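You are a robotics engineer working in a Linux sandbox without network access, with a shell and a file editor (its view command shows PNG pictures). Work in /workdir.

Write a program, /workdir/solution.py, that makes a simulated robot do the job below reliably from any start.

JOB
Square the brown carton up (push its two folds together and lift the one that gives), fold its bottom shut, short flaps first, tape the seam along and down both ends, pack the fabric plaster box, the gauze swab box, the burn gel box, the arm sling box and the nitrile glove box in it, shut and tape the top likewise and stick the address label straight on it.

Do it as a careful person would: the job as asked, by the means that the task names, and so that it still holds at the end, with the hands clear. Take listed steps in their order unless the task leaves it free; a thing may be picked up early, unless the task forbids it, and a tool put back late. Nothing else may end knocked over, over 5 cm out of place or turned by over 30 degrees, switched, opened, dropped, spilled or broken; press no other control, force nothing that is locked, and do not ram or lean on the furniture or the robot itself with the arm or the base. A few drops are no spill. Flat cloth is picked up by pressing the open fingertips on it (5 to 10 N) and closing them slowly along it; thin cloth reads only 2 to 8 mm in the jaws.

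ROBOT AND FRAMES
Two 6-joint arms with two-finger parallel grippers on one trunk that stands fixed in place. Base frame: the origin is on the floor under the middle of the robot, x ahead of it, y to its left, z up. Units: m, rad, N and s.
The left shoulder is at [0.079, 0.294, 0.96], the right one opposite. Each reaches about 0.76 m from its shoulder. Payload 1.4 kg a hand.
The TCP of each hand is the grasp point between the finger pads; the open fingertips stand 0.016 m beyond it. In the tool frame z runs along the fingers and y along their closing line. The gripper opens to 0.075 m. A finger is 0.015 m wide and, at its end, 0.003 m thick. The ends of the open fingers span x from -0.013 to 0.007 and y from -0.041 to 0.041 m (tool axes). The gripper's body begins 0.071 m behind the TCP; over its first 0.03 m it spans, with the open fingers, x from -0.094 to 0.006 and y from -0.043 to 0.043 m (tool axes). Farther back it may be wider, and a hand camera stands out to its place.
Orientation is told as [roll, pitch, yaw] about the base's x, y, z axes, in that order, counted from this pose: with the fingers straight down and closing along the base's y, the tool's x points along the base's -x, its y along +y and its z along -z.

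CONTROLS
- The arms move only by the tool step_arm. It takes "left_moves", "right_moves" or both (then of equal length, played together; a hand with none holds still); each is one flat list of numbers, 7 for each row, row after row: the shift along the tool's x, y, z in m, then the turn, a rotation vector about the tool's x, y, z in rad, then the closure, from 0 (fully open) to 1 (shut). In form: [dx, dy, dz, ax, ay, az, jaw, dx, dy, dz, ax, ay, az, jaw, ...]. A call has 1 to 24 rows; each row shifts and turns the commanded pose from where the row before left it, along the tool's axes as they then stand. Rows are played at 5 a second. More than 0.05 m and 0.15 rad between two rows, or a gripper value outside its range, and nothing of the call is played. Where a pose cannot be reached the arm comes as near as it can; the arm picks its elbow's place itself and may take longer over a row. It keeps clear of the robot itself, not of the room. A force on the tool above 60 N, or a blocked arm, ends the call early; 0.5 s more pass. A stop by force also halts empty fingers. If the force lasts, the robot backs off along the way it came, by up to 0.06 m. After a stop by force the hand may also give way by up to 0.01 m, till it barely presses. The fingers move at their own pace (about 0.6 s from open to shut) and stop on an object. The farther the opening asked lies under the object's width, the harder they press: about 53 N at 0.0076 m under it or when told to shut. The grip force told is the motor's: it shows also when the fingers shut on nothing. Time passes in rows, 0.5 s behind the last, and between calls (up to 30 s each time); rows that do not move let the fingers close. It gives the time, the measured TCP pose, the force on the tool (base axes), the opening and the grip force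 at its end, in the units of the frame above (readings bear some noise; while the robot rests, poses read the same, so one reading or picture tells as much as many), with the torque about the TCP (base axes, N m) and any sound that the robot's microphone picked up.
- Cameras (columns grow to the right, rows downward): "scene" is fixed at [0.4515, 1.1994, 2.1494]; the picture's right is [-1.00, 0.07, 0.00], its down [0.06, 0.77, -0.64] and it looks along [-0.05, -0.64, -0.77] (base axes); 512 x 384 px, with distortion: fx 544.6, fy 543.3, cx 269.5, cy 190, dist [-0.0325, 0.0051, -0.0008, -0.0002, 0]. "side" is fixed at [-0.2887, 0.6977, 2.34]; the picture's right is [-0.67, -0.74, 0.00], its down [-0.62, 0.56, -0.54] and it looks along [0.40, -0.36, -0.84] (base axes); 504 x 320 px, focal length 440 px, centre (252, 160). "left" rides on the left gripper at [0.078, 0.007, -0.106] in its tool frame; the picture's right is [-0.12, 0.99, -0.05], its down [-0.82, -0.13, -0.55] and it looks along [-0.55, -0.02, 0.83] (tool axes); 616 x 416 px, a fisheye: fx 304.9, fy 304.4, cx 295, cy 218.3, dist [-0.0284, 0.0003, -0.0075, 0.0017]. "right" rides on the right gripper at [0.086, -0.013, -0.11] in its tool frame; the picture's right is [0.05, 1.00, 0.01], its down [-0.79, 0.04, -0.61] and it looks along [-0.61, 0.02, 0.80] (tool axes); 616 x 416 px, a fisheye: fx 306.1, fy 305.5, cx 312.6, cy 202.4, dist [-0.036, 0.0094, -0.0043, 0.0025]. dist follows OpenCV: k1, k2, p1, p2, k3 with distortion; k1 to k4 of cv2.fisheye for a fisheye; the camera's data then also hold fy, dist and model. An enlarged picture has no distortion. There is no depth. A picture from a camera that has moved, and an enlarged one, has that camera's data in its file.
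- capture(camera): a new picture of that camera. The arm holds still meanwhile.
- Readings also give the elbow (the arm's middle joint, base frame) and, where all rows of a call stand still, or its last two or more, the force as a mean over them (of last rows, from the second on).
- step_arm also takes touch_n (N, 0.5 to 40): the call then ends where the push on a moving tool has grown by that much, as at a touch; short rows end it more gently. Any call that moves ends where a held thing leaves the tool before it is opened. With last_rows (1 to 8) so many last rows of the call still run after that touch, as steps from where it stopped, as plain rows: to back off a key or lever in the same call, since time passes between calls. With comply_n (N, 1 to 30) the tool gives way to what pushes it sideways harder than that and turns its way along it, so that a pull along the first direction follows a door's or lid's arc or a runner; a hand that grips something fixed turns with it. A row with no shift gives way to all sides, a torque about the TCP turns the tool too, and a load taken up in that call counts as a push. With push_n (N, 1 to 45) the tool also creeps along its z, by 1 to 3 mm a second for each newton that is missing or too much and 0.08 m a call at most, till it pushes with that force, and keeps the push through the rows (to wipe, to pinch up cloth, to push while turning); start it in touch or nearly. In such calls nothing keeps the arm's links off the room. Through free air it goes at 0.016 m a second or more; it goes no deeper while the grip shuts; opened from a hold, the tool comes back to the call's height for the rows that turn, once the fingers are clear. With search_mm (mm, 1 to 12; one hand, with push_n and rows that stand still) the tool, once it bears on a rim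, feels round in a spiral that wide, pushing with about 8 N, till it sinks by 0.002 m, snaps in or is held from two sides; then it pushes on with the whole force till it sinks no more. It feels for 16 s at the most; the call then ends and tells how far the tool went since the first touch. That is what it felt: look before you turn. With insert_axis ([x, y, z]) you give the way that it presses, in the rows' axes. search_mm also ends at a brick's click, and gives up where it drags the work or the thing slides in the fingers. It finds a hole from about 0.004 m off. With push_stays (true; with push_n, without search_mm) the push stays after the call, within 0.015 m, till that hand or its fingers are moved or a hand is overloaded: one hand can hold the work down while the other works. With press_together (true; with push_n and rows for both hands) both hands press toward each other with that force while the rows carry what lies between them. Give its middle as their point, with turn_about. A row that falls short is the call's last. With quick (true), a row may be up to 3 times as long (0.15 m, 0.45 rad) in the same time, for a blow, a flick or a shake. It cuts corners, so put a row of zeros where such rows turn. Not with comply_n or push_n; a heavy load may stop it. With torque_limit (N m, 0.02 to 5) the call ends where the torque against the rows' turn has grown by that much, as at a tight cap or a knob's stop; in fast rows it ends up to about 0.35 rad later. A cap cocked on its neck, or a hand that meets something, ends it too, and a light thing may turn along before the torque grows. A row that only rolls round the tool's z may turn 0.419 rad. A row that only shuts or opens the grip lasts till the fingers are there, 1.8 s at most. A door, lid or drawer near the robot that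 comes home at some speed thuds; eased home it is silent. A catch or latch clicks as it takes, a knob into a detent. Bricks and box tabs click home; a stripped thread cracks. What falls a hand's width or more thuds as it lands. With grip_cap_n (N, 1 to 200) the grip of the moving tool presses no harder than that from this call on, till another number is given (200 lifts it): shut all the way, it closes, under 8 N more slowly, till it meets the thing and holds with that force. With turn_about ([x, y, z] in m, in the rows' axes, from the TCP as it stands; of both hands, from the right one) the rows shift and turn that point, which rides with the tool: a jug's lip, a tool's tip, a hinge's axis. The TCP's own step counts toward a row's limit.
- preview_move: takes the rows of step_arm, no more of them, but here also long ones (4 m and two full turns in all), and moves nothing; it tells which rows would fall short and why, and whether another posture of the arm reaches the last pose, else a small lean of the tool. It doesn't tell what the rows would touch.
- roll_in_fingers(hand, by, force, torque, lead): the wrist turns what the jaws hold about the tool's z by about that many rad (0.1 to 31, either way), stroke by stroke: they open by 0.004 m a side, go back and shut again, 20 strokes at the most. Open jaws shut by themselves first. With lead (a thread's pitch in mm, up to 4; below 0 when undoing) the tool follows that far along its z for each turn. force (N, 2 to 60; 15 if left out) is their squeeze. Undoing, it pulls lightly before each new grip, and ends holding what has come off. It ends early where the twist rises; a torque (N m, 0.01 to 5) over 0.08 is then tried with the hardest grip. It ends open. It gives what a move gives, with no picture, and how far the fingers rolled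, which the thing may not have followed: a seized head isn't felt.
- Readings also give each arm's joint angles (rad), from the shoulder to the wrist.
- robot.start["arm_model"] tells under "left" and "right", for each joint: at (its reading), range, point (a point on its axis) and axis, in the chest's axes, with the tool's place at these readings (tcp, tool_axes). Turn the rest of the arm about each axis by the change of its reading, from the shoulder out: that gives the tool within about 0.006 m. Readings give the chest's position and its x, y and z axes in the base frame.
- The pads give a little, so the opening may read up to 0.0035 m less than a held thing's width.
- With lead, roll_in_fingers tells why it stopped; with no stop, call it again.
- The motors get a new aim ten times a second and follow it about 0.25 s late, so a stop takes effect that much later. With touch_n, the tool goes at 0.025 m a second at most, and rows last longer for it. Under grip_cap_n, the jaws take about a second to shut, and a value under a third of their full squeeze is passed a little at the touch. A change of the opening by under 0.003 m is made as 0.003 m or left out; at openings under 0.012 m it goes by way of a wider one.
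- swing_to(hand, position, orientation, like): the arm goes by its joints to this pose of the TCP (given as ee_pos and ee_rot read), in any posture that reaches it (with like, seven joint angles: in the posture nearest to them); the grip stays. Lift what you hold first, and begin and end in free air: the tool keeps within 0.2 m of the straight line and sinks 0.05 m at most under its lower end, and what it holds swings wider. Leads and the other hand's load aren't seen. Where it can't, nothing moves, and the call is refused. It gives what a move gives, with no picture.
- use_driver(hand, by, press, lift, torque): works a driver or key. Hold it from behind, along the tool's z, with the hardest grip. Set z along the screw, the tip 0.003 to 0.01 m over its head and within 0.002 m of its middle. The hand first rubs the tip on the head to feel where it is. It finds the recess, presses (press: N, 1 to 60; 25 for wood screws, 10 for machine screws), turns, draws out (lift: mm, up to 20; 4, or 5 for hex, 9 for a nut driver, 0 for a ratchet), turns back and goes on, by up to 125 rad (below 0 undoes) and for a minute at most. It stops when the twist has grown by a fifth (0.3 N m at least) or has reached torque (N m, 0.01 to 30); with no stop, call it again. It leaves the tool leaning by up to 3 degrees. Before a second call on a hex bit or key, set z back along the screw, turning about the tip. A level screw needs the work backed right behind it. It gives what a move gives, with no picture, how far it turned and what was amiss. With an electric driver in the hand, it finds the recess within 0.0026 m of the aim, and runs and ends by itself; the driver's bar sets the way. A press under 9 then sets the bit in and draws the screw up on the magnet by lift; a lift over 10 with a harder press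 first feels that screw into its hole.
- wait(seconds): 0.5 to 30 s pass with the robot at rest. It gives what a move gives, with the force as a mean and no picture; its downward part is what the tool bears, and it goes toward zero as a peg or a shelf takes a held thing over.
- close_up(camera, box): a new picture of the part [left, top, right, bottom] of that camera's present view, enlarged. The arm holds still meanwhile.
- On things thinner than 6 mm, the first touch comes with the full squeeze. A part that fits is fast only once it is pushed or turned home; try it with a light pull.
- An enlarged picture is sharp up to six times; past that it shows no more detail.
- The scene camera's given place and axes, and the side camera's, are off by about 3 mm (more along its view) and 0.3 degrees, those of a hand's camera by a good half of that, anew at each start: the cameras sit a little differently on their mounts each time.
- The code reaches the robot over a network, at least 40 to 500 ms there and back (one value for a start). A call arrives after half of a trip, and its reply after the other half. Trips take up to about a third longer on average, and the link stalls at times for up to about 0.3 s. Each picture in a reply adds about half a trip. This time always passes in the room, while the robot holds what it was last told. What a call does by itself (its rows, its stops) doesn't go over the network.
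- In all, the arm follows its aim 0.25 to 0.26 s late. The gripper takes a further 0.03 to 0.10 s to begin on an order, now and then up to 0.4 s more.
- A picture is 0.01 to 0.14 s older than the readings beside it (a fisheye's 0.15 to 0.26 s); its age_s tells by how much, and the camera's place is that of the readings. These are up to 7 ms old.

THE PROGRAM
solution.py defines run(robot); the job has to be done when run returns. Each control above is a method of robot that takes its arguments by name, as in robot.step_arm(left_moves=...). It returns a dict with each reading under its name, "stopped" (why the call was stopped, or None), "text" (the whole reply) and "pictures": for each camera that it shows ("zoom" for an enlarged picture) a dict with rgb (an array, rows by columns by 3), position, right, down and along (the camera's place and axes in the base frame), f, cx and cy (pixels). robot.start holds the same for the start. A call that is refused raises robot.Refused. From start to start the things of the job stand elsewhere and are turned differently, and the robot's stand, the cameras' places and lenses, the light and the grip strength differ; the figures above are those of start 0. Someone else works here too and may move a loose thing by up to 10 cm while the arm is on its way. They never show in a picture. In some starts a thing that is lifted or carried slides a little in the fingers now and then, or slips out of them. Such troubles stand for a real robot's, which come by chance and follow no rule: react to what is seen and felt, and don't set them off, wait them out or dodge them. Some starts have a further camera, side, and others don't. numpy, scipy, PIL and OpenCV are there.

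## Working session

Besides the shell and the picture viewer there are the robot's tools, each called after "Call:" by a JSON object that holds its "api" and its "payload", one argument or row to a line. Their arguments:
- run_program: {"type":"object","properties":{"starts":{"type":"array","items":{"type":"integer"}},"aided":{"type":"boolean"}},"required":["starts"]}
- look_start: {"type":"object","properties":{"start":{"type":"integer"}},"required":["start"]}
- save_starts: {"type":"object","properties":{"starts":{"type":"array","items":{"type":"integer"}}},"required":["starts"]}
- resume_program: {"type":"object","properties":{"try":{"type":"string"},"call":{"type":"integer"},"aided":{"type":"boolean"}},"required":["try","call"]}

Start 0 reads:
t: 0.0
left_ee_pos: [0.3417, 0.2001, 0.9528]
left_ee_rot: [0.005, -0.005, -0.003]
left_wrist_force: [-0.6, 0.4, -0.9]
left_moment: [0.04, -0.01, 0.01]
left_gripper_width: 0.075
left_finger_force: 0.1
left_joint angles: [0.302, 0.264, 0.0, 1.634, 1.241, 1.578, 0.298]
left_elbow: [0.1449, 0.274, 1.215]
right_ee_pos: [0.2938, -0.4176, 1.0023]
right_ee_rot: [-0.014, 0.002, -0.005]
right_wrist_force: [-0.5, -0.6, 0.1]
right_moment: [0.0, -0.02, -0.01]
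right_gripper_width: 0.075
right_finger_force: 0.2
right_joint angles: [-0.394, 0.11, 0.0, 1.62, 1.407, 1.585, -0.389]
right_elbow: [0.105, -0.3191, 1.2219]
chest position: [-0.0, -0.0002, 0.96]
chest axes: [[1.0, 0.0002, 0.0], [-0.0002, 1.0, 0.0], [0.0, 0.0, 1.0]]
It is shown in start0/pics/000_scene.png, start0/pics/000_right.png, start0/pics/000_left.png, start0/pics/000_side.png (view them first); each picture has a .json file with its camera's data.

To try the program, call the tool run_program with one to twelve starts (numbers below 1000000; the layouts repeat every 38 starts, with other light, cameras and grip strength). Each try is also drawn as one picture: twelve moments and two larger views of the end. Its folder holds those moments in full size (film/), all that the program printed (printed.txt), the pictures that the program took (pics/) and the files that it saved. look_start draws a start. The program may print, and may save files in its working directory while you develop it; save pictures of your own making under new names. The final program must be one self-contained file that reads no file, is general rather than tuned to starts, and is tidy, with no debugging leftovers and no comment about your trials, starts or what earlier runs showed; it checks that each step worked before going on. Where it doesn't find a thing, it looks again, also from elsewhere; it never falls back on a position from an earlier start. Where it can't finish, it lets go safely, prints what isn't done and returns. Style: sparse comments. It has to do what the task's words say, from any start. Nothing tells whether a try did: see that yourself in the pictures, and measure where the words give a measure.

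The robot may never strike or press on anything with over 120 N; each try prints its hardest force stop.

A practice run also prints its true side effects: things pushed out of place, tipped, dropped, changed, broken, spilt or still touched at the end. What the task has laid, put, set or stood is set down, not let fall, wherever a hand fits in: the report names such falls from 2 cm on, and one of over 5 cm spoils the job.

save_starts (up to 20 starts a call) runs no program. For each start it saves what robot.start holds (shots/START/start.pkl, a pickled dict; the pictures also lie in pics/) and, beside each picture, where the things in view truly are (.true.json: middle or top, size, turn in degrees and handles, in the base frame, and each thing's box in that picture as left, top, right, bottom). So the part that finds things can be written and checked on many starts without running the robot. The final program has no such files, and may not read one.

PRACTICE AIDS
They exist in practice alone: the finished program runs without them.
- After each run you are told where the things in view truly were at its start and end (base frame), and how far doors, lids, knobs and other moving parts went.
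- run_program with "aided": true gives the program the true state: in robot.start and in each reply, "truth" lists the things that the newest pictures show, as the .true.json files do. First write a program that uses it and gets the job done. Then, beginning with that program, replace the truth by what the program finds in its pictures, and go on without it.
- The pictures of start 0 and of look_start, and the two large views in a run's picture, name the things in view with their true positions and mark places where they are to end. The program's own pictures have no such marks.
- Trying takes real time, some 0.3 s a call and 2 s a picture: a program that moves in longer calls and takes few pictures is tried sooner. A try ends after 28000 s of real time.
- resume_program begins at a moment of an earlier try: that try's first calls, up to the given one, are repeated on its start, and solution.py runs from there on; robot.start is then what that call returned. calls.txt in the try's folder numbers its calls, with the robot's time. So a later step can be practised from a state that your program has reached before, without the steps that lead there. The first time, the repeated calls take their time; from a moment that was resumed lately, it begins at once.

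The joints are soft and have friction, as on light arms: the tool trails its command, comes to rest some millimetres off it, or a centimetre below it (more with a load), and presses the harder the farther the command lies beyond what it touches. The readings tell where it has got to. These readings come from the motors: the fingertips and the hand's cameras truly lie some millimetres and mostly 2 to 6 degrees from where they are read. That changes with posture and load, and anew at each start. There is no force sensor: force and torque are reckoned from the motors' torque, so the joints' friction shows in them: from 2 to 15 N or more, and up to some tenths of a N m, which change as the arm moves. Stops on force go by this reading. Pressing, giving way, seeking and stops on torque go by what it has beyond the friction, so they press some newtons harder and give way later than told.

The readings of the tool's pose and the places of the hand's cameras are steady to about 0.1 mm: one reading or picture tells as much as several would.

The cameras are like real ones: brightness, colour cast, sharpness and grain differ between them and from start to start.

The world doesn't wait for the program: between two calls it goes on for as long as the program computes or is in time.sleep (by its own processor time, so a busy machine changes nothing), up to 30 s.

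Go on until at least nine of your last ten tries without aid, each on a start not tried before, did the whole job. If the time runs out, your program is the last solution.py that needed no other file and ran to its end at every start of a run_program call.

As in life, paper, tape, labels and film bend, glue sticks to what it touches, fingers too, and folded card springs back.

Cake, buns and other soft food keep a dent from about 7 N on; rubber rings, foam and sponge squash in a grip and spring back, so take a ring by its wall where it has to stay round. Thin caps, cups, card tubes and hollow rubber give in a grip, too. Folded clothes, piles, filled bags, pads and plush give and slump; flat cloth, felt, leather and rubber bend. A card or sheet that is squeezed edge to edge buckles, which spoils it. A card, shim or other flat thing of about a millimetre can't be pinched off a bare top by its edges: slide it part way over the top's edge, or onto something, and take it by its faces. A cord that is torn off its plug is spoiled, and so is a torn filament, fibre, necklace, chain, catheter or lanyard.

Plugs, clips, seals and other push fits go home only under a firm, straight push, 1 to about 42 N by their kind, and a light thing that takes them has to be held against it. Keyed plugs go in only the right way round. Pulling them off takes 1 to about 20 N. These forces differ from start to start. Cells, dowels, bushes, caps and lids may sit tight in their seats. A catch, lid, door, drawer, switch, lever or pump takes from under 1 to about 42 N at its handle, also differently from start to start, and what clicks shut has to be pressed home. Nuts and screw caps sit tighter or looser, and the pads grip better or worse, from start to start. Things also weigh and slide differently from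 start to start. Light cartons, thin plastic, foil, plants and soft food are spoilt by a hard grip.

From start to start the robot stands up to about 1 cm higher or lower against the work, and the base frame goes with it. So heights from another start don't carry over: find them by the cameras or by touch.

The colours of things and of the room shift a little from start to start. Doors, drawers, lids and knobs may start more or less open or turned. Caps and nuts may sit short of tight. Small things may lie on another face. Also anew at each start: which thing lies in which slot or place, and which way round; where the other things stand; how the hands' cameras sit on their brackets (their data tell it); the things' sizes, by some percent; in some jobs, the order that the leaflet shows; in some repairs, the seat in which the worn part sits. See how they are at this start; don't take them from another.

```bash
cd /workdir && ls -laR . | head -50 && cat start0/pics/*.json; nproc; free -g; python3 -V; pip list 2>/dev/null
```

```text
.:
total 16
drwxr-xr-x  4 agent agent 4096 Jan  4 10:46 .
drwxr-xr-x 22 root  root  4096 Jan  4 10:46 ..
drwxr-xr-x  2 agent agent 4096 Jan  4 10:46 pics
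drwxr-xr-x  3 agent agent 4096 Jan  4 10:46 start0

./pics:
total 8
drwxr-xr-x 2 agent agent 4096 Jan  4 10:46 .
drwxr-xr-x 4 agent agent 4096 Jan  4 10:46 ..

./start0:
total 12
drwxr-xr-x 3 agent agent 4096 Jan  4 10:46 .
drwxr-xr-x 4 agent agent 4096 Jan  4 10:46 ..
drwxr-xr-x 2 agent agent 4096 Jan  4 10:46 pics

./start0/pics:
total 1264
drwxr-xr-x 2 agent agent   4096 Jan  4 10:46 .
drwxr-xr-x 3 agent agent   4096 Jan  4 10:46 ..
-rw-r--r-- 1 agent agent    274 Jan  1  1970 000_left.json
-rw-r--r-- 1 agent agent 369106 Jan  1  1970 000_left.png
-rw-r--r-- 1 agent agent    274 Jan  1  1970 000_right.json
-rw-r--r-- 1 agent agent 334453 Jan  1  1970 000_right.png
-rw-r--r-- 1 agent agent    276 Jan  1  1970 000_scene.json
-rw-r--r-- 1 agent agent 324122 Jan  1  1970 000_scene.png
-rw-r--r-- 1 agent agent    196 Jan  1  1970 000_side.json
-rw-r--r-- 1 agent agent 231070 Jan  1  1970 000_side.png
{"position": [0.2621, 0.2056, 1.059], "right": [0.1225, 0.9908, 0.0566], "down": [0.8203, -0.1332, 0.5563], "along": [0.5587, -0.0217, -0.829], "f": 304.9, "cx": 295.0, "cy": 218.3, "fy": 304.4, "dist": [-0.0284, 0.0003, -0.0075, 0.0017], "model": "fisheye", "age_s": 0.167}{"position": [0.2073, -0.4277, 1.1123], "right": [-0.042, 0.9989, -0.022], "down": [0.7954, 0.0468, 0.6044], "along": [0.6048, 0.0078, -0.7964], "f": 306.1, "cx": 312.6, "cy": 202.4, "fy": 305.5, "dist": [-0.036, 0.0094, -0.0043, 0.0025], "model": "fisheye", "age_s": 0.229}{"position": [0.4515, 1.1994, 2.1494], "right": [-0.9972, 0.0749, 0.0], "down": [0.0575, 0.7653, -0.6411], "along": [-0.048, -0.6393, -0.7675], "f": 544.6, "cx": 269.5, "cy": 190.0, "fy": 543.3, "dist": [-0.0325, 0.0051, -0.0008, -0.0002, 0], "model": "radial", "age_s": 0.03}{"position": [-0.2887, 0.6977, 2.34], "right": [-0.6717, -0.7409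, 0.0], "down": [-0.6224, 0.5642, -0.5425], "along": [0.4019, -0.3644, -0.84], "f": 439.6, "cx": 252.0, "cy": 160.0, "age_s": 0.048}2
               total        used        free      shared  buff/cache   available
Mem:               3           0           3           0           0           3
Swap:              0           0           0
Python 3.13.15
```

View /workdir/start0/pics/000_scene.png

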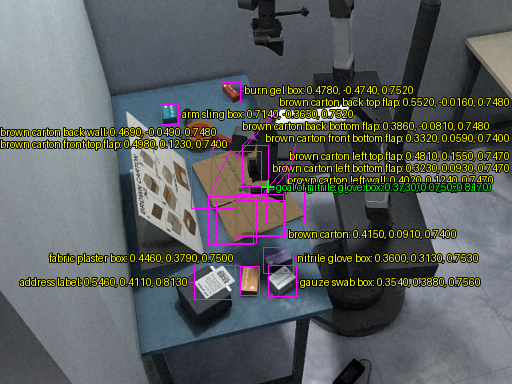

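View /workdir/start0/pics/000_right.png

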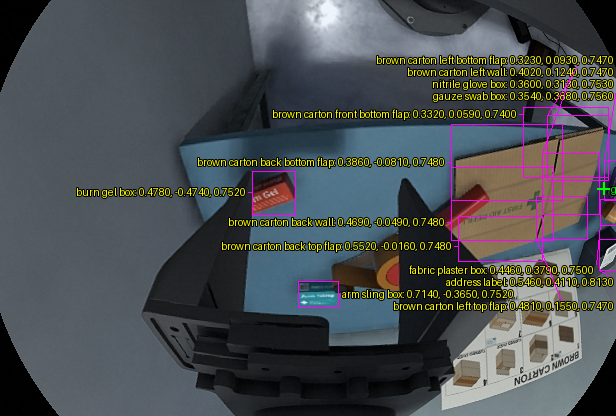

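View /workdir/start0/pics/000_left.png

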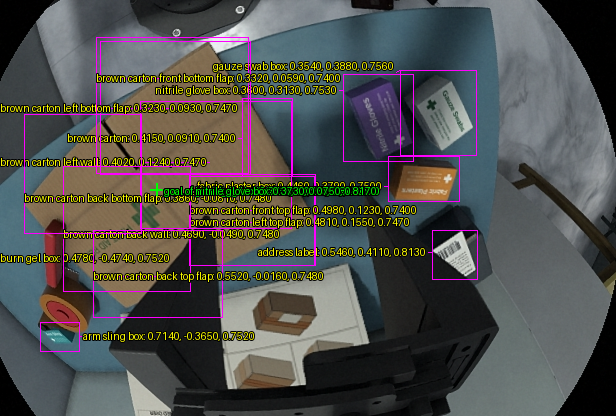

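View /workdir/start0/pics/000_side.png

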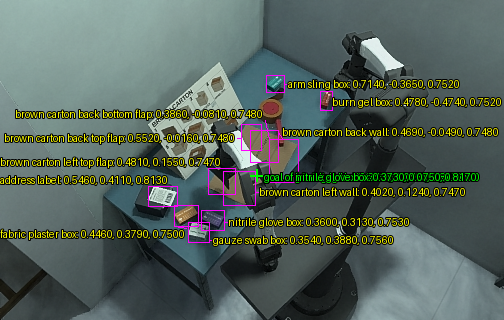

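Call:
{"api": "save_starts", "payload": {
  "starts": [0,1,2,3,4,5,6,7,8,9,10,11,12,13,14,15,16,17,18,19]
}}

```text
shots/0: start.pkl, pics/000_scene.true.json, pics/000_right.true.json, pics/000_left.true.json, pics/000_side.true.json
shots/1: start.pkl, pics/000_scene.true.json, pics/000_right.true.json, pics/000_left.true.json, pics/000_side.true.json
shots/2: start.pkl, pics/000_scene.true.json, pics/000_right.true.json, pics/000_left.true.json, pics/000_side.true.json
shots/3: start.pkl, pics/000_scene.true.json, pics/000_right.true.json, pics/000_left.true.json, pics/000_side.true.json
shots/4: start.pkl, pics/000_scene.true.json, pics/000_right.true.json, pics/000_left.true.json, pics/000_side.true.json
shots/5: start.pkl, pics/000_scene.true.json, pics/000_right.true.json, pics/000_left.true.json, pics/000_side.true.json
shots/6: start.pkl, pics/000_scene.true.json, pics/000_right.true.json, pics/000_left.true.json, pics/000_side.true.json
shots/7: start.pkl, pics/000_scene.true.json, pics/000_right.true.json, pics/000_left.true.json, pics/000_side.true.json
shots/8: start.pkl, pics/000_scene.true.json, pics/000_right.true.json, pics/000_left.true.json, pics/000_side.true.json
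shots/9: start.pkl, pics/000_scene.true.json, pics/000_right.true.json, pics/000_left.true.json, pics/000_side.true.json
shots/10: start.pkl, pics/000_scene.true.json, pics/000_right.true.json, pics/000_left.true.json, pics/000_side.true.json
shots/11: start.pkl, pics/000_scene.true.json, pics/000_right.true.json, pics/000_left.true.json, pics/000_side.true.json
shots/12: start.pkl, pics/000_scene.true.json, pics/000_right.true.json, pics/000_left.true.json, pics/000_side.true.json
shots/13: start.pkl, pics/000_scene.true.json, pics/000_right.true.json, pics/000_left.true.json, pics/000_side.true.json
shots/14: start.pkl, pics/000_scene.true.json, pics/000_right.true.json, pics/000_left.true.json, pics/000_side.true.json
shots/15: start.pkl, pics/000_scene.true.json, pics/000_right.true.json, pics/000_left.true.json, pics/000_side.true.json
shots/16: start.pkl, pics/000_scene.true.json, pics/000_right.true.json, pics/000_left.true.json, pics/000_side.true.json
shots/17: start.pkl, pics/000_scene.true.json, pics/000_right.true.json, pics/000_left.true.json, pics/000_side.true.json
shots/18: start.pkl, pics/000_scene.true.json, pics/000_right.true.json, pics/000_left.true.json, pics/000_side.true.json
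shots/19: start.pkl, pics/000_scene.true.json, pics/000_right.true.json, pics/000_left.true.json, pics/000_side.true.json
```

```bash
cd /workdir; python3 -c "
import numpy, scipy, cv2, PIL; print(numpy.__version__, scipy.__version__, cv2.__version__, PIL.__version__)
"; python3 -c "import mujoco" ; python3 -c "import matplotlib"; python3 -c "import torch"; python3 -c "import sklearn"; which gcc g++ cc
```

```text
2.3.5 1.16.1 4.12.0 12.3.0Traceback (most recent call last):
  File "<string>", line 1, in <module>
    import matplotlib
ModuleNotFoundError: No module named 'matplotlib'
Traceback (most recent call last):
  File "<string>", line 1, in <module>
    import torch
ModuleNotFoundError: No module named 'torch'
Traceback (most recent call last):
  File "<string>", line 1, in <module>
    import sklearn
ModuleNotFoundError: No module named 'sklearn'
which: no gcc in (/usr/local/sbin:/usr/local/bin:/usr/sbin:/usr/bin:/sbin:/bin)
which: no g++ in (/usr/local/sbin:/usr/local/bin:/usr/sbin:/usr/bin:/sbin:/bin)
which: no cc in (/usr/local/sbin:/usr/local/bin:/usr/sbin:/usr/bin:/sbin:/bin)
```

```bash
cd /workdir && python3 -c "import mujoco; print(mujoco.__version__)"; ls shots/0 shots/0/pics; python3 - <<'E'
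import pickle, json
s=pickle.load(open('shots/0/start.pkl','rb'))
for k,v in s.items():
    if k=='pictures':
        for c,p in v.items(): print(c,{a:(b if a!='rgb' else b.shape) for a,b in p.items()})
    else: print(k,':',v)
t=json.load(open('shots/0/pics/000_scene.true.json'))
print(type(t))
print(json.dumps(t)[:6000])
E
```

```text
3.10.0
shots/0:
pics
start.pkl

shots/0/pics:
000_left.json
000_left.png
000_left.true.json
000_right.json
000_right.png
000_right.true.json
000_scene.json
000_scene.png
000_scene.true.json
000_side.json
000_side.png
000_side.true.json
stopped : None
text : t: 0.0
left_ee_pos: [0.3417, 0.2001, 0.9528]
left_ee_rot: [0.005, -0.005, -0.003]
left_wrist_force: [-0.6, 0.4, -0.9]
left_moment: [0.04, -0.01, 0.01]
left_gripper_width: 0.075
left_finger_force: 0.1
left_joint angles: [0.302, 0.264, 0.0, 1.634, 1.241, 1.578, 0.298]
left_elbow: [0.1449, 0.274, 1.215]
right_ee_pos: [0.2938, -0.4176, 1.0023]
right_ee_rot: [-0.014, 0.002, -0.005]
right_wrist_force: [-0.5, -0.6, 0.1]
right_moment: [0.0, -0.02, -0.01]
right_gripper_width: 0.075
right_finger_force: 0.2
right_joint angles: [-0.394, 0.11, 0.0, 1.62, 1.407, 1.585, -0.389]
right_elbow: [0.105, -0.3191, 1.2219]
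chest position: [-0.0, -0.0002, 0.96]
chest axes: [[1.0, 0.0002, 0.0], [-0.0002, 1.0, 0.0], [0.0, 0.0, 1.0]]
t : 0.0
left_ee_pos : [0.3417, 0.2001, 0.9528]
left_ee_rot : [0.005, -0.005, -0.003]
left_wrist_force : [-0.6, 0.4, -0.9]
left_moment : [0.04, -0.01, 0.01]
left_gripper_width : 0.075
left_finger_force : 0.1
left_joint angles : [0.302, 0.264, 0.0, 1.634, 1.241, 1.578, 0.298]
left_elbow : [0.1449, 0.274, 1.215]
right_ee_pos : [0.2938, -0.4176, 1.0023]
right_ee_rot : [-0.014, 0.002, -0.005]
right_wrist_force : [-0.5, -0.6, 0.1]
right_moment : [0.0, -0.02, -0.01]
right_gripper_width : 0.075
right_finger_force : 0.2
right_joint angles : [-0.394, 0.11, 0.0, 1.62, 1.407, 1.585, -0.389]
right_elbow : [0.105, -0.3191, 1.2219]
chest position : [-0.0, -0.0002, 0.96]
chest axes : [[1.0, 0.0002, 0.0], [-0.0002, 1.0, 0.0], [0.0, 0.0, 1.0]]
scene {'position': array([0.4515, 1.1994, 2.1494]), 'right': array([-0.9972,  0.0749,  0.    ]), 'down': array([ 0.0575,  0.7653, -0.6411]), 'along': array([-0.048 , -0.6393, -0.7675]), 'f': 544.6, 'cx': 269.5, 'cy': 190.0, 'fy': 543.3, 'dist': array([-0.0325,  0.0051, -0.0008, -0.0002,  0.    ]), 'model': 'radial', 'age_s': 0.03, 'rgb': (384, 512, 3)}
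right {'position': array([ 0.2073, -0.4277,  1.1123]), 'right': array([-0.042 ,  0.9989, -0.022 ]), 'down': array([0.7954, 0.0468, 0.6044]), 'along': array([ 0.6048,  0.0078, -0.7964]), 'f': 306.1, 'cx': 312.6, 'cy': 202.4, 'fy': 305.5, 'dist': array([-0.036 ,  0.0094, -0.0043,  0.0025]), 'model': 'fisheye', 'age_s': 0.229, 'rgb': (416, 616, 3)}
left {'position': array([0.2621, 0.2056, 1.059 ]), 'right': array([0.1225, 0.9908, 0.0566]), 'down': array([ 0.8203, -0.1332,  0.5563]), 'along': array([ 0.5587, -0.0217, -0.829 ]), 'f': 304.9, 'cx': 295.0, 'cy': 218.3, 'fy': 304.4, 'dist': array([-0.0284,  0.0003, -0.0075,  0.0017]), 'model': 'fisheye', 'age_s': 0.167, 'rgb': (416, 616, 3)}
side {'position': array([-0.2887,  0.6977,  2.34  ]), 'right': array([-0.6717, -0.7409,  0.    ]), 'down': array([-0.6224,  0.5642, -0.5425]), 'along': array([ 0.4019, -0.3644, -0.84  ]), 'f': 439.6, 'cx': 252.0, 'cy': 160.0, 'age_s': 0.048, 'rgb': (320, 504, 3)}
arm_model : {'left': {'at': [0.30159, 0.2632, 0.0, 1.63345, 1.24145, 1.57795, 0.29863], 'range': [[-2.58309, 3.01942], [-1.53589, 2.05949], [0.0, 0.0], [0.03491, 3.05433], [-1.53589, 1.53589], [0.03491, 3.10669], [-2.05949, 2.05949]], 'point': [[0.06, 0.3, -0.0409], [0.0791, 0.294, 0.0], [0.0791, 0.294, 0.0], [0.1447, 0.2736, 0.2549], [0.3847, 0.199, 0.2333], [0.4226, 0.1872, 0.1594], [0.3851, 0.1991, 0.124]], 'axis': [[0.0, 0.0, -1.0], [0.2971, 0.9549, 0.0], [0.0, 0.0, 0.0], [0.2971, 0.9549, 0.0], [0.2971, 0.9549, 0.0], [0.9548, -0.2971, 0.0035], [-0.0055, -0.0058, 1.0]], 'slides': [False, False, False, False, False, False, False], 'tcp': [0.3418, 0.2, -0.0072], 'tool_axes': [[-1.0, 0.003, -0.0055], [0.003, 1.0, 0.0058], [0.0055, 0.0058, -1.0]]}, 'right': {'at': [-0.39392, 0.11065, 0.0, 1.62019, 1.40639, 1.58389, -0.38851], 'range':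 [[-2.58309, 3.01942], [-1.53589, 2.05949], [0.0, 0.0], [0.03491, 3.05433], [-1.53589, 1.53589], [0.03491, 3.10669], [-2.05949, 2.05949]], 'point': [[0.06, -0.3, -0.0409], [0.0785, -0.3077, 0.0], [0.0785, -0.3077, 0.0], [0.1054, -0.3188, 0.2624], [0.3376, -0.4153, 0.2826], [0.3743, -0.4307, 0.2088], [0.3378, -0.416, 0.1733]], 'axis': [[0.0, 0.0, 1.0], [0.3838, 0.9234, 0.0], [0.0, 0.0, 0.0], [0.3838, 0.9234, 0.0], [0.3838, 0.9234, 0.0], [-0.9234, 0.3838, -0.0044], [-0.001, -0.0138, -0.9999]], 'slides': [False, False, False, False, False, False, False], 'tcp': [0.2937, -0.4175, 0.0423], 'tool_axes': [[-1.0, 0.0055, 0.0009], [0.0055, 0.9999, -0.0138], [-0.001, -0.0138, -0.9999]]}}
<class 'dict'>
{"time_s": 0.0, "things": [{"name": "brown carton", "centre": [0.415, 0.091, 0.74], "size": [0.22, 0.101, 0.004], "yaw": -69.0, "tilt": 0, "foot_top_z": [0.738, 0.743], "box": [235, 200, 284, 236]}, {"name": "fabric plaster box", "centre": [0.446, 0.379, 0.75], "size": [0.081, 0.048, 0.025], "yaw": -99.0, "tilt": 0, "foot_top_z": [0.738, 0.762], "box": [240, 266, 259, 295]}, {"name": "brown carton inside", "top": [0.373, 0.075, 0.817], "size": [0.208, 0.138], "yaw": -69.0}, {"name": "gauze swab box", "centre": [0.354, 0.388, 0.756], "size": [0.067, 0.051, 0.036], "yaw": 35.0, "tilt": 0, "foot_top_z": [0.738, 0.774], "box": [268, 265, 296, 296]}, {"name": "burn gel box", "centre": [0.478, -0.474, 0.752], "size": [0.09, 0.032, 0.029], "yaw": 118.0, "tilt": 0, "foot_top_z": [0.738, 0.766], "box": [221, 82, 240, 103]}, {"name": "arm sling box", "centre": [0.714, -0.365, 0.752], "size": [0.076, 0.049, 0.029], "yaw": 98.0, "tilt": 0, "foot_top_z": [0.738, 0.766], "box": [161, 104, 178, 124]}, {"name": "nitrile glove box", "centre": [0.36, 0.313, 0.753], "size": [0.076, 0.046, 0.03], "yaw":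 -158.0, "tilt": 0, "foot_top_z": [0.738, 0.768], "box": [263, 247, 293, 273]}, {"name": "address label", "centre": [0.546, 0.411, 0.813], "size": [0.064, 0.096, 0.0], "yaw": -58.0, "tilt": 0, "foot_top_z": [0.812, 0.813], "box": [194, 265, 235, 299]}, {"name": "brown carton left wall", "centre": [0.402, 0.124, 0.747], "moves": "turns", "axis": [-0.93, -0.36, 0.0], "pivot": [0.429, 0.054, 0.747], "now": 2.0, "shut_open": [90.0, 0.0], "box": [237, 194, 283, 235]}, {"name": "brown carton left bottom flap", "centre": [0.323, 0.093, 0.747], "handles": [[0.304, 0.06, 0.747]], "moves": "turns", "axis": [0.36, -0.93, 0.03], "pivot": [0.358, 0.107, 0.747], "now": 0.0, "shut_open": [90.0, 0.0], "box": [266, 189, 304, 223]}, {"name": "brown carton left top flap", "centre": [0.481, 0.155, 0.747], "handles": [[0.509, 0.165, 0.747]], "moves": "turns", "axis": [-0.36, 0.93, -0.03], "pivot": [0.446, 0.141, 0.747], "now": 0.0, "shut_open": [90.0, 0.0], "box": [216, 201, 256, 243]}, {"name": "brown carton front bottom flap", "centre": [0.332, 0.059, 0.74], "handles": [[0.291, 0.081, 0.74]], "moves": "turns", "axis": [-0.36, 0.93, 0.01], "pivot": [0.368, 0.073, 0.74], "now": 0.0, "shut_open": [90.0, 0.0], "box": [285, 190, 305, 223]}, {"name": "brown carton front top flap", "centre": [0.498, 0.123, 0.74], "handles": [[0.525, 0.134, 0.74]], "moves": "turns", "axis": [0.36, -0.93, -0.01], "pivot": [0.462, 0.11, 0.74], "now": 0.0, "shut_open": [90.0, 0.0], "box": [208, 196, 253, 244]}, {"name": "brown carton back wall", "centre": [0.469, -0.049, 0.748], "moves": "turns", "axis": [-0.93, -0.36, 0.0], "pivot": [0.509, -0.151, 0.746], "now": 178.0, "shut_open": [90.0, 0.0], "box": [211, 151, 261, 201]}, {"name": "brown carton back bottom flap", "centre": [0.386, -0.081, 0.748], "handles": [[0.371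, -0.125, 0.748]], "moves": "turns", "axis": [0.36, -0.93, -0.01], "pivot": [0.422, -0.067, 0.748], "now": 0.0, "shut_open": [90.0, 0.0], "box": [242, 145, 268, 186]}, {"name": "brown carton back top flap", "centre": [0.552, -0.016, 0.748], "handles": [[0.58, -0.006, 0.748]], "moves": "turns", "axis": [-0.36, 0.93, 0.01], "pivot": [0.516, -0.03, 0.748], "now": 0.0, "shut_open": [90.0, 0.0], "box": [191, 157, 235, 208]}]}
```

```bash
cd /workdir && mkdir -p dev view && cat > dev/up.py <<'E'
import sys, cv2, numpy as np
# up.py out scale cols file[:l,t,r,b] ...
out=sys.argv[1]; sc=float(sys.argv[2]); cols=int(sys.argv[3])
ims=[]
for a in sys.argv[4:]:
    if ':' in a:
        f,b=a.split(':'); l,t,r,bb=map(int,b.split(',')); im=cv2.imread(f)[t:bb,l:r]
    else: f=a; im=cv2.imread(a)
    im=cv2.resize(im,None,fx=sc,fy=sc,interpolation=cv2.INTER_CUBIC if sc>=1 else cv2.INTER_AREA)
    lab=f.split('/'); lab=(lab[-3] if len(lab)>2 else '')+'/'+lab[-1][:-4]
    cv2.putText(im,lab,(3,12),0,0.4,(0,255,255),1)
    ims.append(im)
h=max(i.shape[0] for i in ims); w=max(i.shape[1] for i in ims)
rows=(len(ims)+cols-1)//cols
M=np.zeros((rows*h,cols*w,3),np.uint8)
for k,i in enumerate(ims):
    M[(k//cols)*h:(k//cols)*h+i.shape[0],(k%cols)*w:(k%cols)*w+i.shape[1]]=i
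cv2.imwrite(out,M)
E
python3 dev/up.py view/a.png 3.5 1 shots/0/pics/000_scene.png:90,60,400,370
python3 dev/up.py view/b.png 1 3 shots/{1,2,3,4,5,6,7,8,9}/pics/000_scene.png; cat shots/0/pics/000_right.true.json | head -c 6000
```

```text
{"time_s": 0.0, "things": [{"name": "brown carton", "centre": [0.415, 0.091, 0.74], "size": [0.22, 0.101, 0.004], "yaw": -69.0, "tilt": 0, "foot_top_z": [0.738, 0.743]}, {"name": "fabric plaster box", "centre": [0.446, 0.379, 0.75], "size": [0.081, 0.048, 0.025], "yaw": -99.0, "tilt": 0, "foot_top_z": [0.738, 0.762], "box": [600, 199, 623, 225]}, {"name": "brown carton inside", "top": [0.373, 0.075, 0.817], "size": [0.208, 0.138], "yaw": -69.0}, {"name": "gauze swab box", "centre": [0.354, 0.388, 0.756], "size": [0.067, 0.051, 0.036], "yaw": 35.0, "tilt": 0, "foot_top_z": [0.738, 0.774], "box": [621, 165, 643, 202]}, {"name": "burn gel box", "centre": [0.478, -0.474, 0.752], "size": [0.09, 0.032, 0.029], "yaw": 118.0, "tilt": 0, "foot_top_z": [0.738, 0.766], "box": [252, 171, 295, 215]}, {"name": "arm sling box", "centre": [0.714, -0.365, 0.752], "size": [0.076, 0.049, 0.029], "yaw": 98.0, "tilt": 0, "foot_top_z": [0.738, 0.766], "box": [298, 281, 338, 307]}, {"name": "nitrile glove box", "centre": [0.36, 0.313, 0.753], "size": [0.076, 0.046, 0.03], "yaw": -158.0, "tilt": 0, "foot_top_z": [0.738, 0.768], "box": [604, 160, 632, 200]}, {"name": "address label", "centre": [0.546, 0.411, 0.813], "size": [0.064, 0.096, 0.0], "yaw": -58.0, "tilt": 0, "foot_top_z": [0.812, 0.813], "box": [599, 239, 621, 270]}, {"name": "brown carton left wall", "centre": [0.402, 0.124, 0.747], "moves": "turns", "axis": [-0.93, -0.36, 0.0], "pivot": [0.429, 0.054, 0.747], "now": 2.0, "shut_open": [90.0, 0.0], "box": [542, 153, 599, 214]}, {"name": "brown carton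 left bottom flap", "centre": [0.323, 0.093, 0.747], "handles": [[0.304, 0.06, 0.747]], "moves": "turns", "axis": [0.36, -0.93, 0.03], "pivot": [0.358, 0.107, 0.747], "now": 0.0, "shut_open": [90.0, 0.0], "box": [547, 115, 608, 180]}, {"name": "brown carton left top flap", "centre": [0.481, 0.155, 0.747], "handles": [[0.509, 0.165, 0.747]], "moves": "turns", "axis": [-0.36, 0.93, -0.03], "pivot": [0.446, 0.141, 0.747], "now": 0.0, "shut_open": [90.0, 0.0], "box": [536, 196, 587, 239]}, {"name": "brown carton front bottom flap", "centre": [0.332, 0.059, 0.74], "handles": [[0.291, 0.081, 0.74]], "moves": "turns", "axis": [-0.36, 0.93, 0.01], "pivot": [0.368, 0.073, 0.74], "now": 0.0, "shut_open": [90.0, 0.0], "box": [523, 107, 608, 177]}, {"name": "brown carton front top flap", "centre": [0.498, 0.123, 0.74], "handles": [[0.525, 0.134, 0.74]], "moves": "turns", "axis": [0.36, -0.93, -0.01], "pivot": [0.462, 0.11, 0.74], "now": 0.0, "shut_open": [90.0, 0.0]}, {"name": "brown carton back wall", "centre": [0.469, -0.049, 0.748], "moves": "turns", "axis": [-0.93, -0.36, 0.0], "pivot": [0.509, -0.151, 0.746], "now": 178.0, "shut_open": [90.0, 0.0], "box": [451, 167, 553, 240]}, {"name": "brown carton back bottom flap", "centre": [0.386, -0.081, 0.748], "handles": [[0.371, -0.125, 0.748]], "moves": "turns", "axis": [0.36, -0.93, -0.01], "pivot": [0.422, -0.067, 0.748], "now": 0.0, "shut_open": [90.0, 0.0], "box": [451, 124, 562, 200]}, {"name": "brown carton back top flap", "centre": [0.552, -0.016, 0.748], "handles": [[0.58, -0.006, 0.748]], "moves": "turns", "axis": [-0.36, 0.93, 0.01], "pivot": [0.516, -0.03, 0.748], "now": 0.0, "shut_open": [90.0, 0.0], "box": [458, 216, 542, 261]}]}
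```

View /workdir/view/a.png

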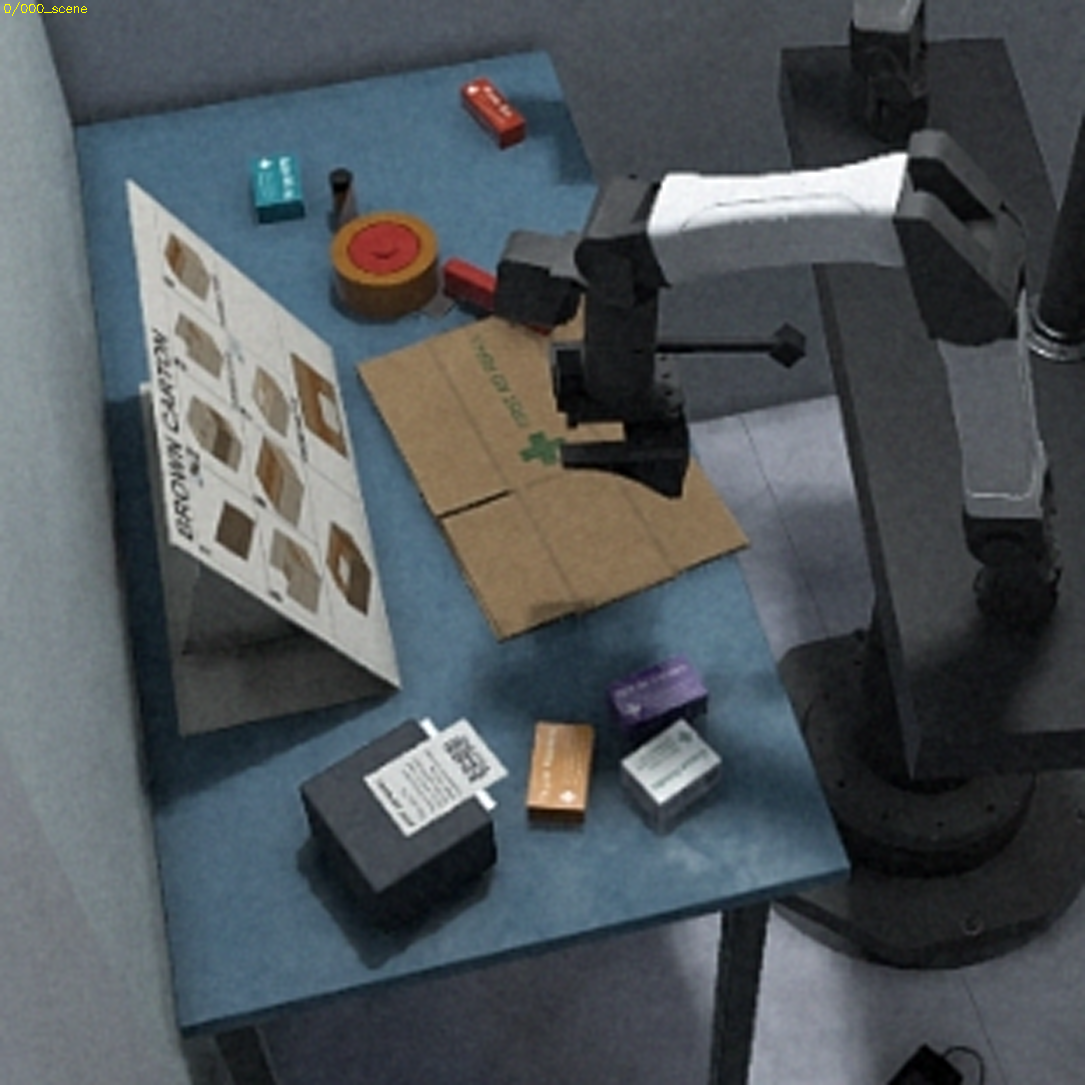

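View /workdir/view/b.png

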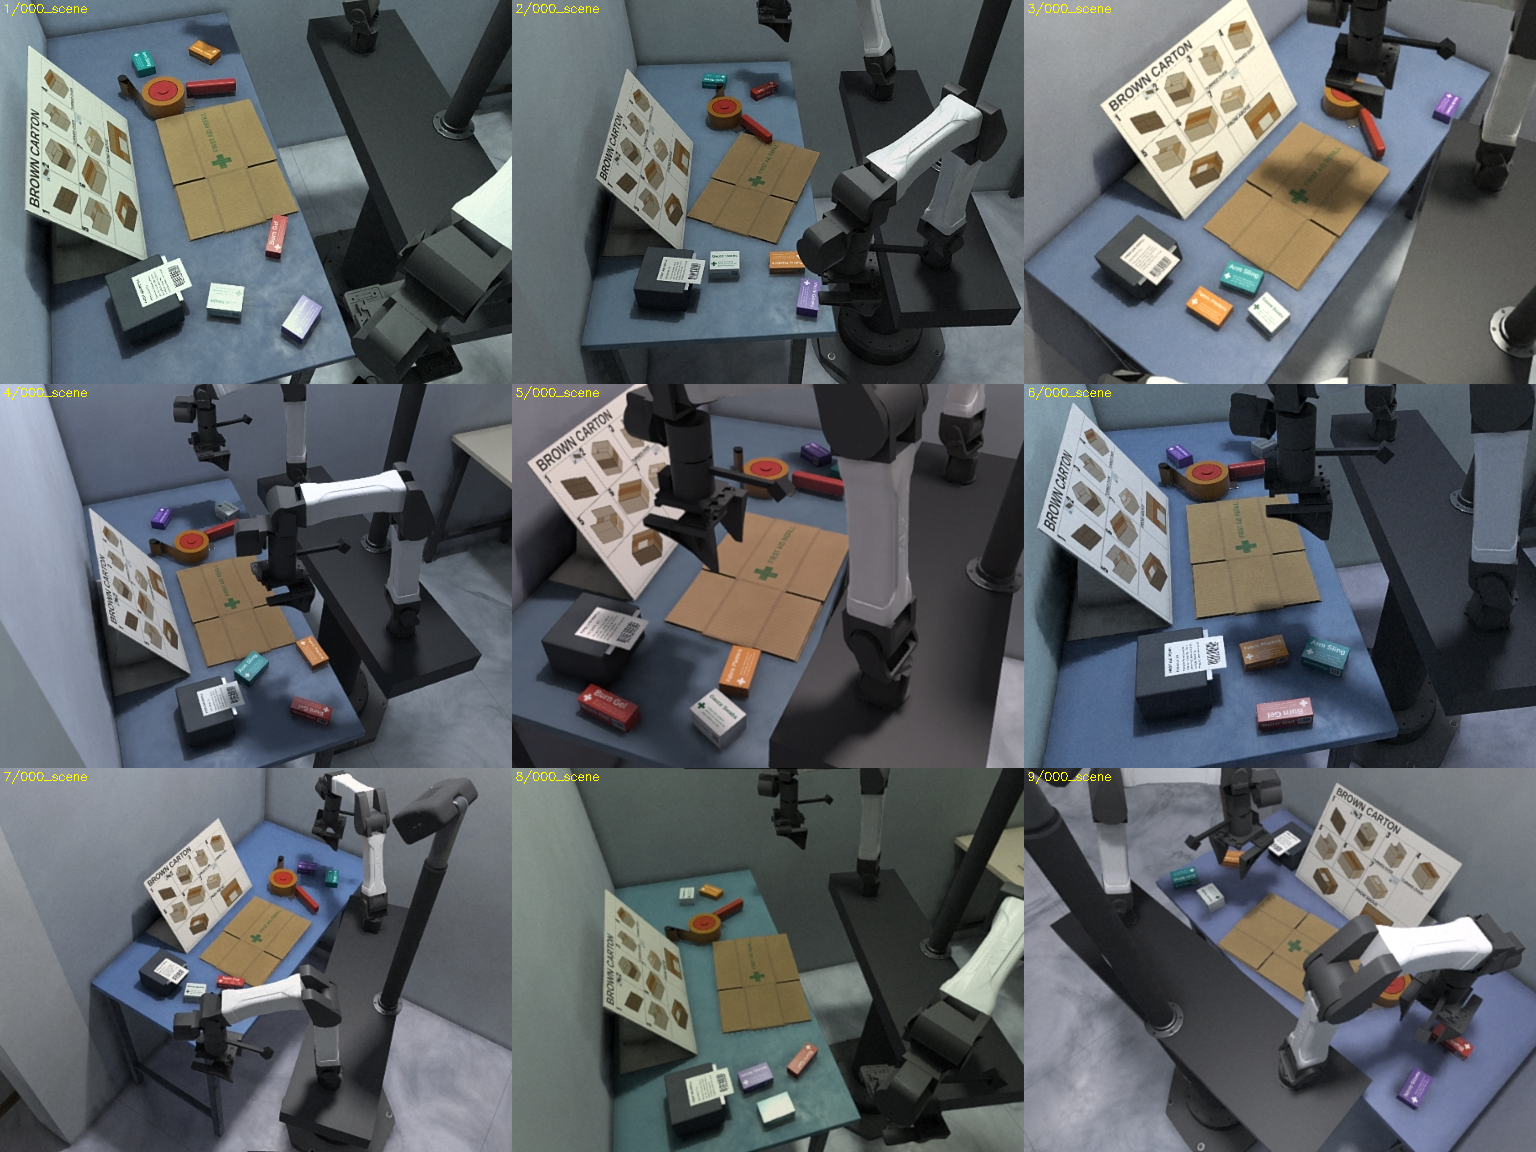

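Call:
{"api": "save_starts", "payload": {
  "starts": [20,21,22,23,24,25,26,27,28,29,30,31,32,33,34,35,36,37]
}}

```text
shots/20: start.pkl, pics/000_scene.true.json, pics/000_right.true.json, pics/000_left.true.json, pics/000_side.true.json
shots/21: start.pkl, pics/000_scene.true.json, pics/000_right.true.json, pics/000_left.true.json, pics/000_side.true.json
shots/22: start.pkl, pics/000_scene.true.json, pics/000_right.true.json, pics/000_left.true.json, pics/000_side.true.json
shots/23: start.pkl, pics/000_scene.true.json, pics/000_right.true.json, pics/000_left.true.json, pics/000_side.true.json
shots/24: start.pkl, pics/000_scene.true.json, pics/000_right.true.json, pics/000_left.true.json, pics/000_side.true.json
shots/25: start.pkl, pics/000_scene.true.json, pics/000_right.true.json, pics/000_left.true.json, pics/000_side.true.json
shots/26: start.pkl, pics/000_scene.true.json, pics/000_right.true.json, pics/000_left.true.json, pics/000_side.true.json
shots/27: start.pkl, pics/000_scene.true.json, pics/000_right.true.json, pics/000_left.true.json, pics/000_side.true.json
shots/28: start.pkl, pics/000_scene.true.json, pics/000_right.true.json, pics/000_left.true.json, pics/000_side.true.json
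shots/29: start.pkl, pics/000_scene.true.json, pics/000_right.true.json, pics/000_left.true.json, pics/000_side.true.json
shots/30: start.pkl, pics/000_scene.true.json, pics/000_right.true.json, pics/000_left.true.json, pics/000_side.true.json
shots/31: start.pkl, pics/000_scene.true.json, pics/000_right.true.json, pics/000_left.true.json, pics/000_side.true.json
shots/32: start.pkl, pics/000_scene.true.json, pics/000_right.true.json, pics/000_left.true.json, pics/000_side.true.json
shots/33: start.pkl, pics/000_scene.true.json, pics/000_right.true.json, pics/000_left.true.json, pics/000_side.true.json
shots/34: start.pkl, pics/000_scene.true.json, pics/000_right.true.json, pics/000_left.true.json, pics/000_side.true.json
shots/35: start.pkl, pics/000_scene.true.json, pics/000_right.true.json, pics/000_left.true.json, pics/000_side.true.json
shots/36: start.pkl, pics/000_scene.true.json, pics/000_right.true.json, pics/000_left.true.json, pics/000_side.true.json
shots/37: start.pkl, pics/000_scene.true.json, pics/000_right.true.json, pics/000_left.true.json, pics/000_side.true.json
```

```bash
cd /workdir && python3 - <<'E'
import pickle, json, glob, numpy as np
np.set_printoptions(precision=3,suppress=True,linewidth=200)
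for i in range(38):
    s=pickle.load(open(f'shots/{i}/start.pkl','rb'))
    T={}
    for f in glob.glob(f'shots/{i}/pics/*.true.json'):
        for t in json.load(open(f))['things']: T[t['name']]=t
    c=T['brown carton']; ins=T['brown carton inside']; l=T.get('address label',{})
    print(i,c['centre'],c['size'],c['yaw'],ins['size'],'lab',l.get('centre'),l.get('yaw'),l.get('size'),'cam',s['pictures']['scene']['position'],s['pictures']['scene']['f'],'side' in s['pictures'])
print(T.keys())
E
```

```text
0 [0.415, 0.091, 0.74] [0.22, 0.101, 0.004] -69.0 [0.208, 0.138] lab [0.546, 0.411, 0.813] -58.0 [0.064, 0.096, 0.0] cam [0.452 1.199 2.149] 544.6 True
1 [0.449, -0.013, 0.733] [0.22, 0.101, 0.004] -83.0 [0.208, 0.138] lab [0.621, 0.225, 0.806] -75.0 [0.064, 0.096, 0.0] cam [0.538 0.621 1.628] 475.4 True
2 [0.466, 0.009, 0.737] [0.22, 0.101, 0.004] -114.0 [0.208, 0.138] lab [0.612, 0.279, 0.809] -98.0 [0.064, 0.096, 0.0] cam [0.455 0.991 1.775] 528.6 True
3 [0.437, -0.109, 0.736] [0.22, 0.101, 0.004] -103.0 [0.208, 0.138] lab [0.615, 0.102, 0.809] -103.0 [0.064, 0.096, 0.0] cam [0.178 0.428 1.714] 528.6 True
4 [0.399, 0.068, 0.748] [0.22, 0.101, 0.004] -91.0 [0.208, 0.138] lab [0.531, 0.31, 0.821] -91.0 [0.064, 0.096, 0.0] cam [0.661 0.873 1.797] 482.0 True
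5 [0.34, 0.115, 0.743] [0.22, 0.101, 0.004] -87.0 [0.208, 0.138] lab [0.48, 0.331, 0.816] -84.0 [0.064, 0.096, 0.0] cam [0.021 0.757 1.426] 528.6 True
6 [0.426, 0.04, 0.748] [0.22, 0.101, 0.004] -86.0 [0.208, 0.138] lab [0.537, 0.292, 0.821] -86.0 [0.064, 0.096, 0.0] cam [0.452 0.743 1.44 ] 459.3 TrueTraceback (most recent call last):
  File "<stdin>", line 8, in <module>
KeyError: 'brown carton'
```

```bash
cd /workdir && python3 - <<'E'
import pickle, json, glob, numpy as np
np.set_printoptions(precision=2,suppress=True,linewidth=200)
names=set()
for i in range(38):
    s=pickle.load(open(f'shots/{i}/start.pkl','rb'))
    T={}
    for f in glob.glob(f'shots/{i}/pics/*.true.json'):
        for t in json.load(open(f))['things']: T[t['name']]=t
    names|=set(T)
    c=T.get('brown carton',{}); l=T.get('address label',{}); b=T['brown carton back wall']
    print(i,b['centre'],b['now'],c.get('size'),round(np.degrees(np.arctan2(-b['axis'][1],-b['axis'][0]))),'lab',l.get('centre'),l.get('yaw'),'cam',s['pictures']['scene']['position'],int(s['pictures']['scene']['f']),'side' in s['pictures'], T.get('burn gel box',{}).get('size'))
print(names)
E
```

```text
0 [0.469, -0.049, 0.748] 178.0 [0.22, 0.101, 0.004] 21 lab [0.546, 0.411, 0.813] -58.0 cam [0.45 1.2  2.15] 544 True [0.09, 0.032, 0.029]
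1 [0.466, -0.162, 0.742] 178.0 [0.22, 0.101, 0.004] 7 lab [0.621, 0.225, 0.806] -75.0 cam [0.54 0.62 1.63] 475 True [0.09, 0.032, 0.028]
2 [0.406, -0.129, 0.745] 178.0 [0.22, 0.101, 0.004] -23 lab [0.612, 0.279, 0.809] -98.0 cam [0.46 0.99 1.77] 528 True [0.093, 0.033, 0.029]
3 [0.404, -0.255, 0.745] 178.0 [0.22, 0.101, 0.004] -13 lab [0.615, 0.102, 0.809] -103.0 cam [0.18 0.43 1.71] 528 True [0.088, 0.032, 0.028]Traceback (most recent call last):
  File "<stdin>", line 10, in <module>
KeyError: 'brown carton back wall'
```

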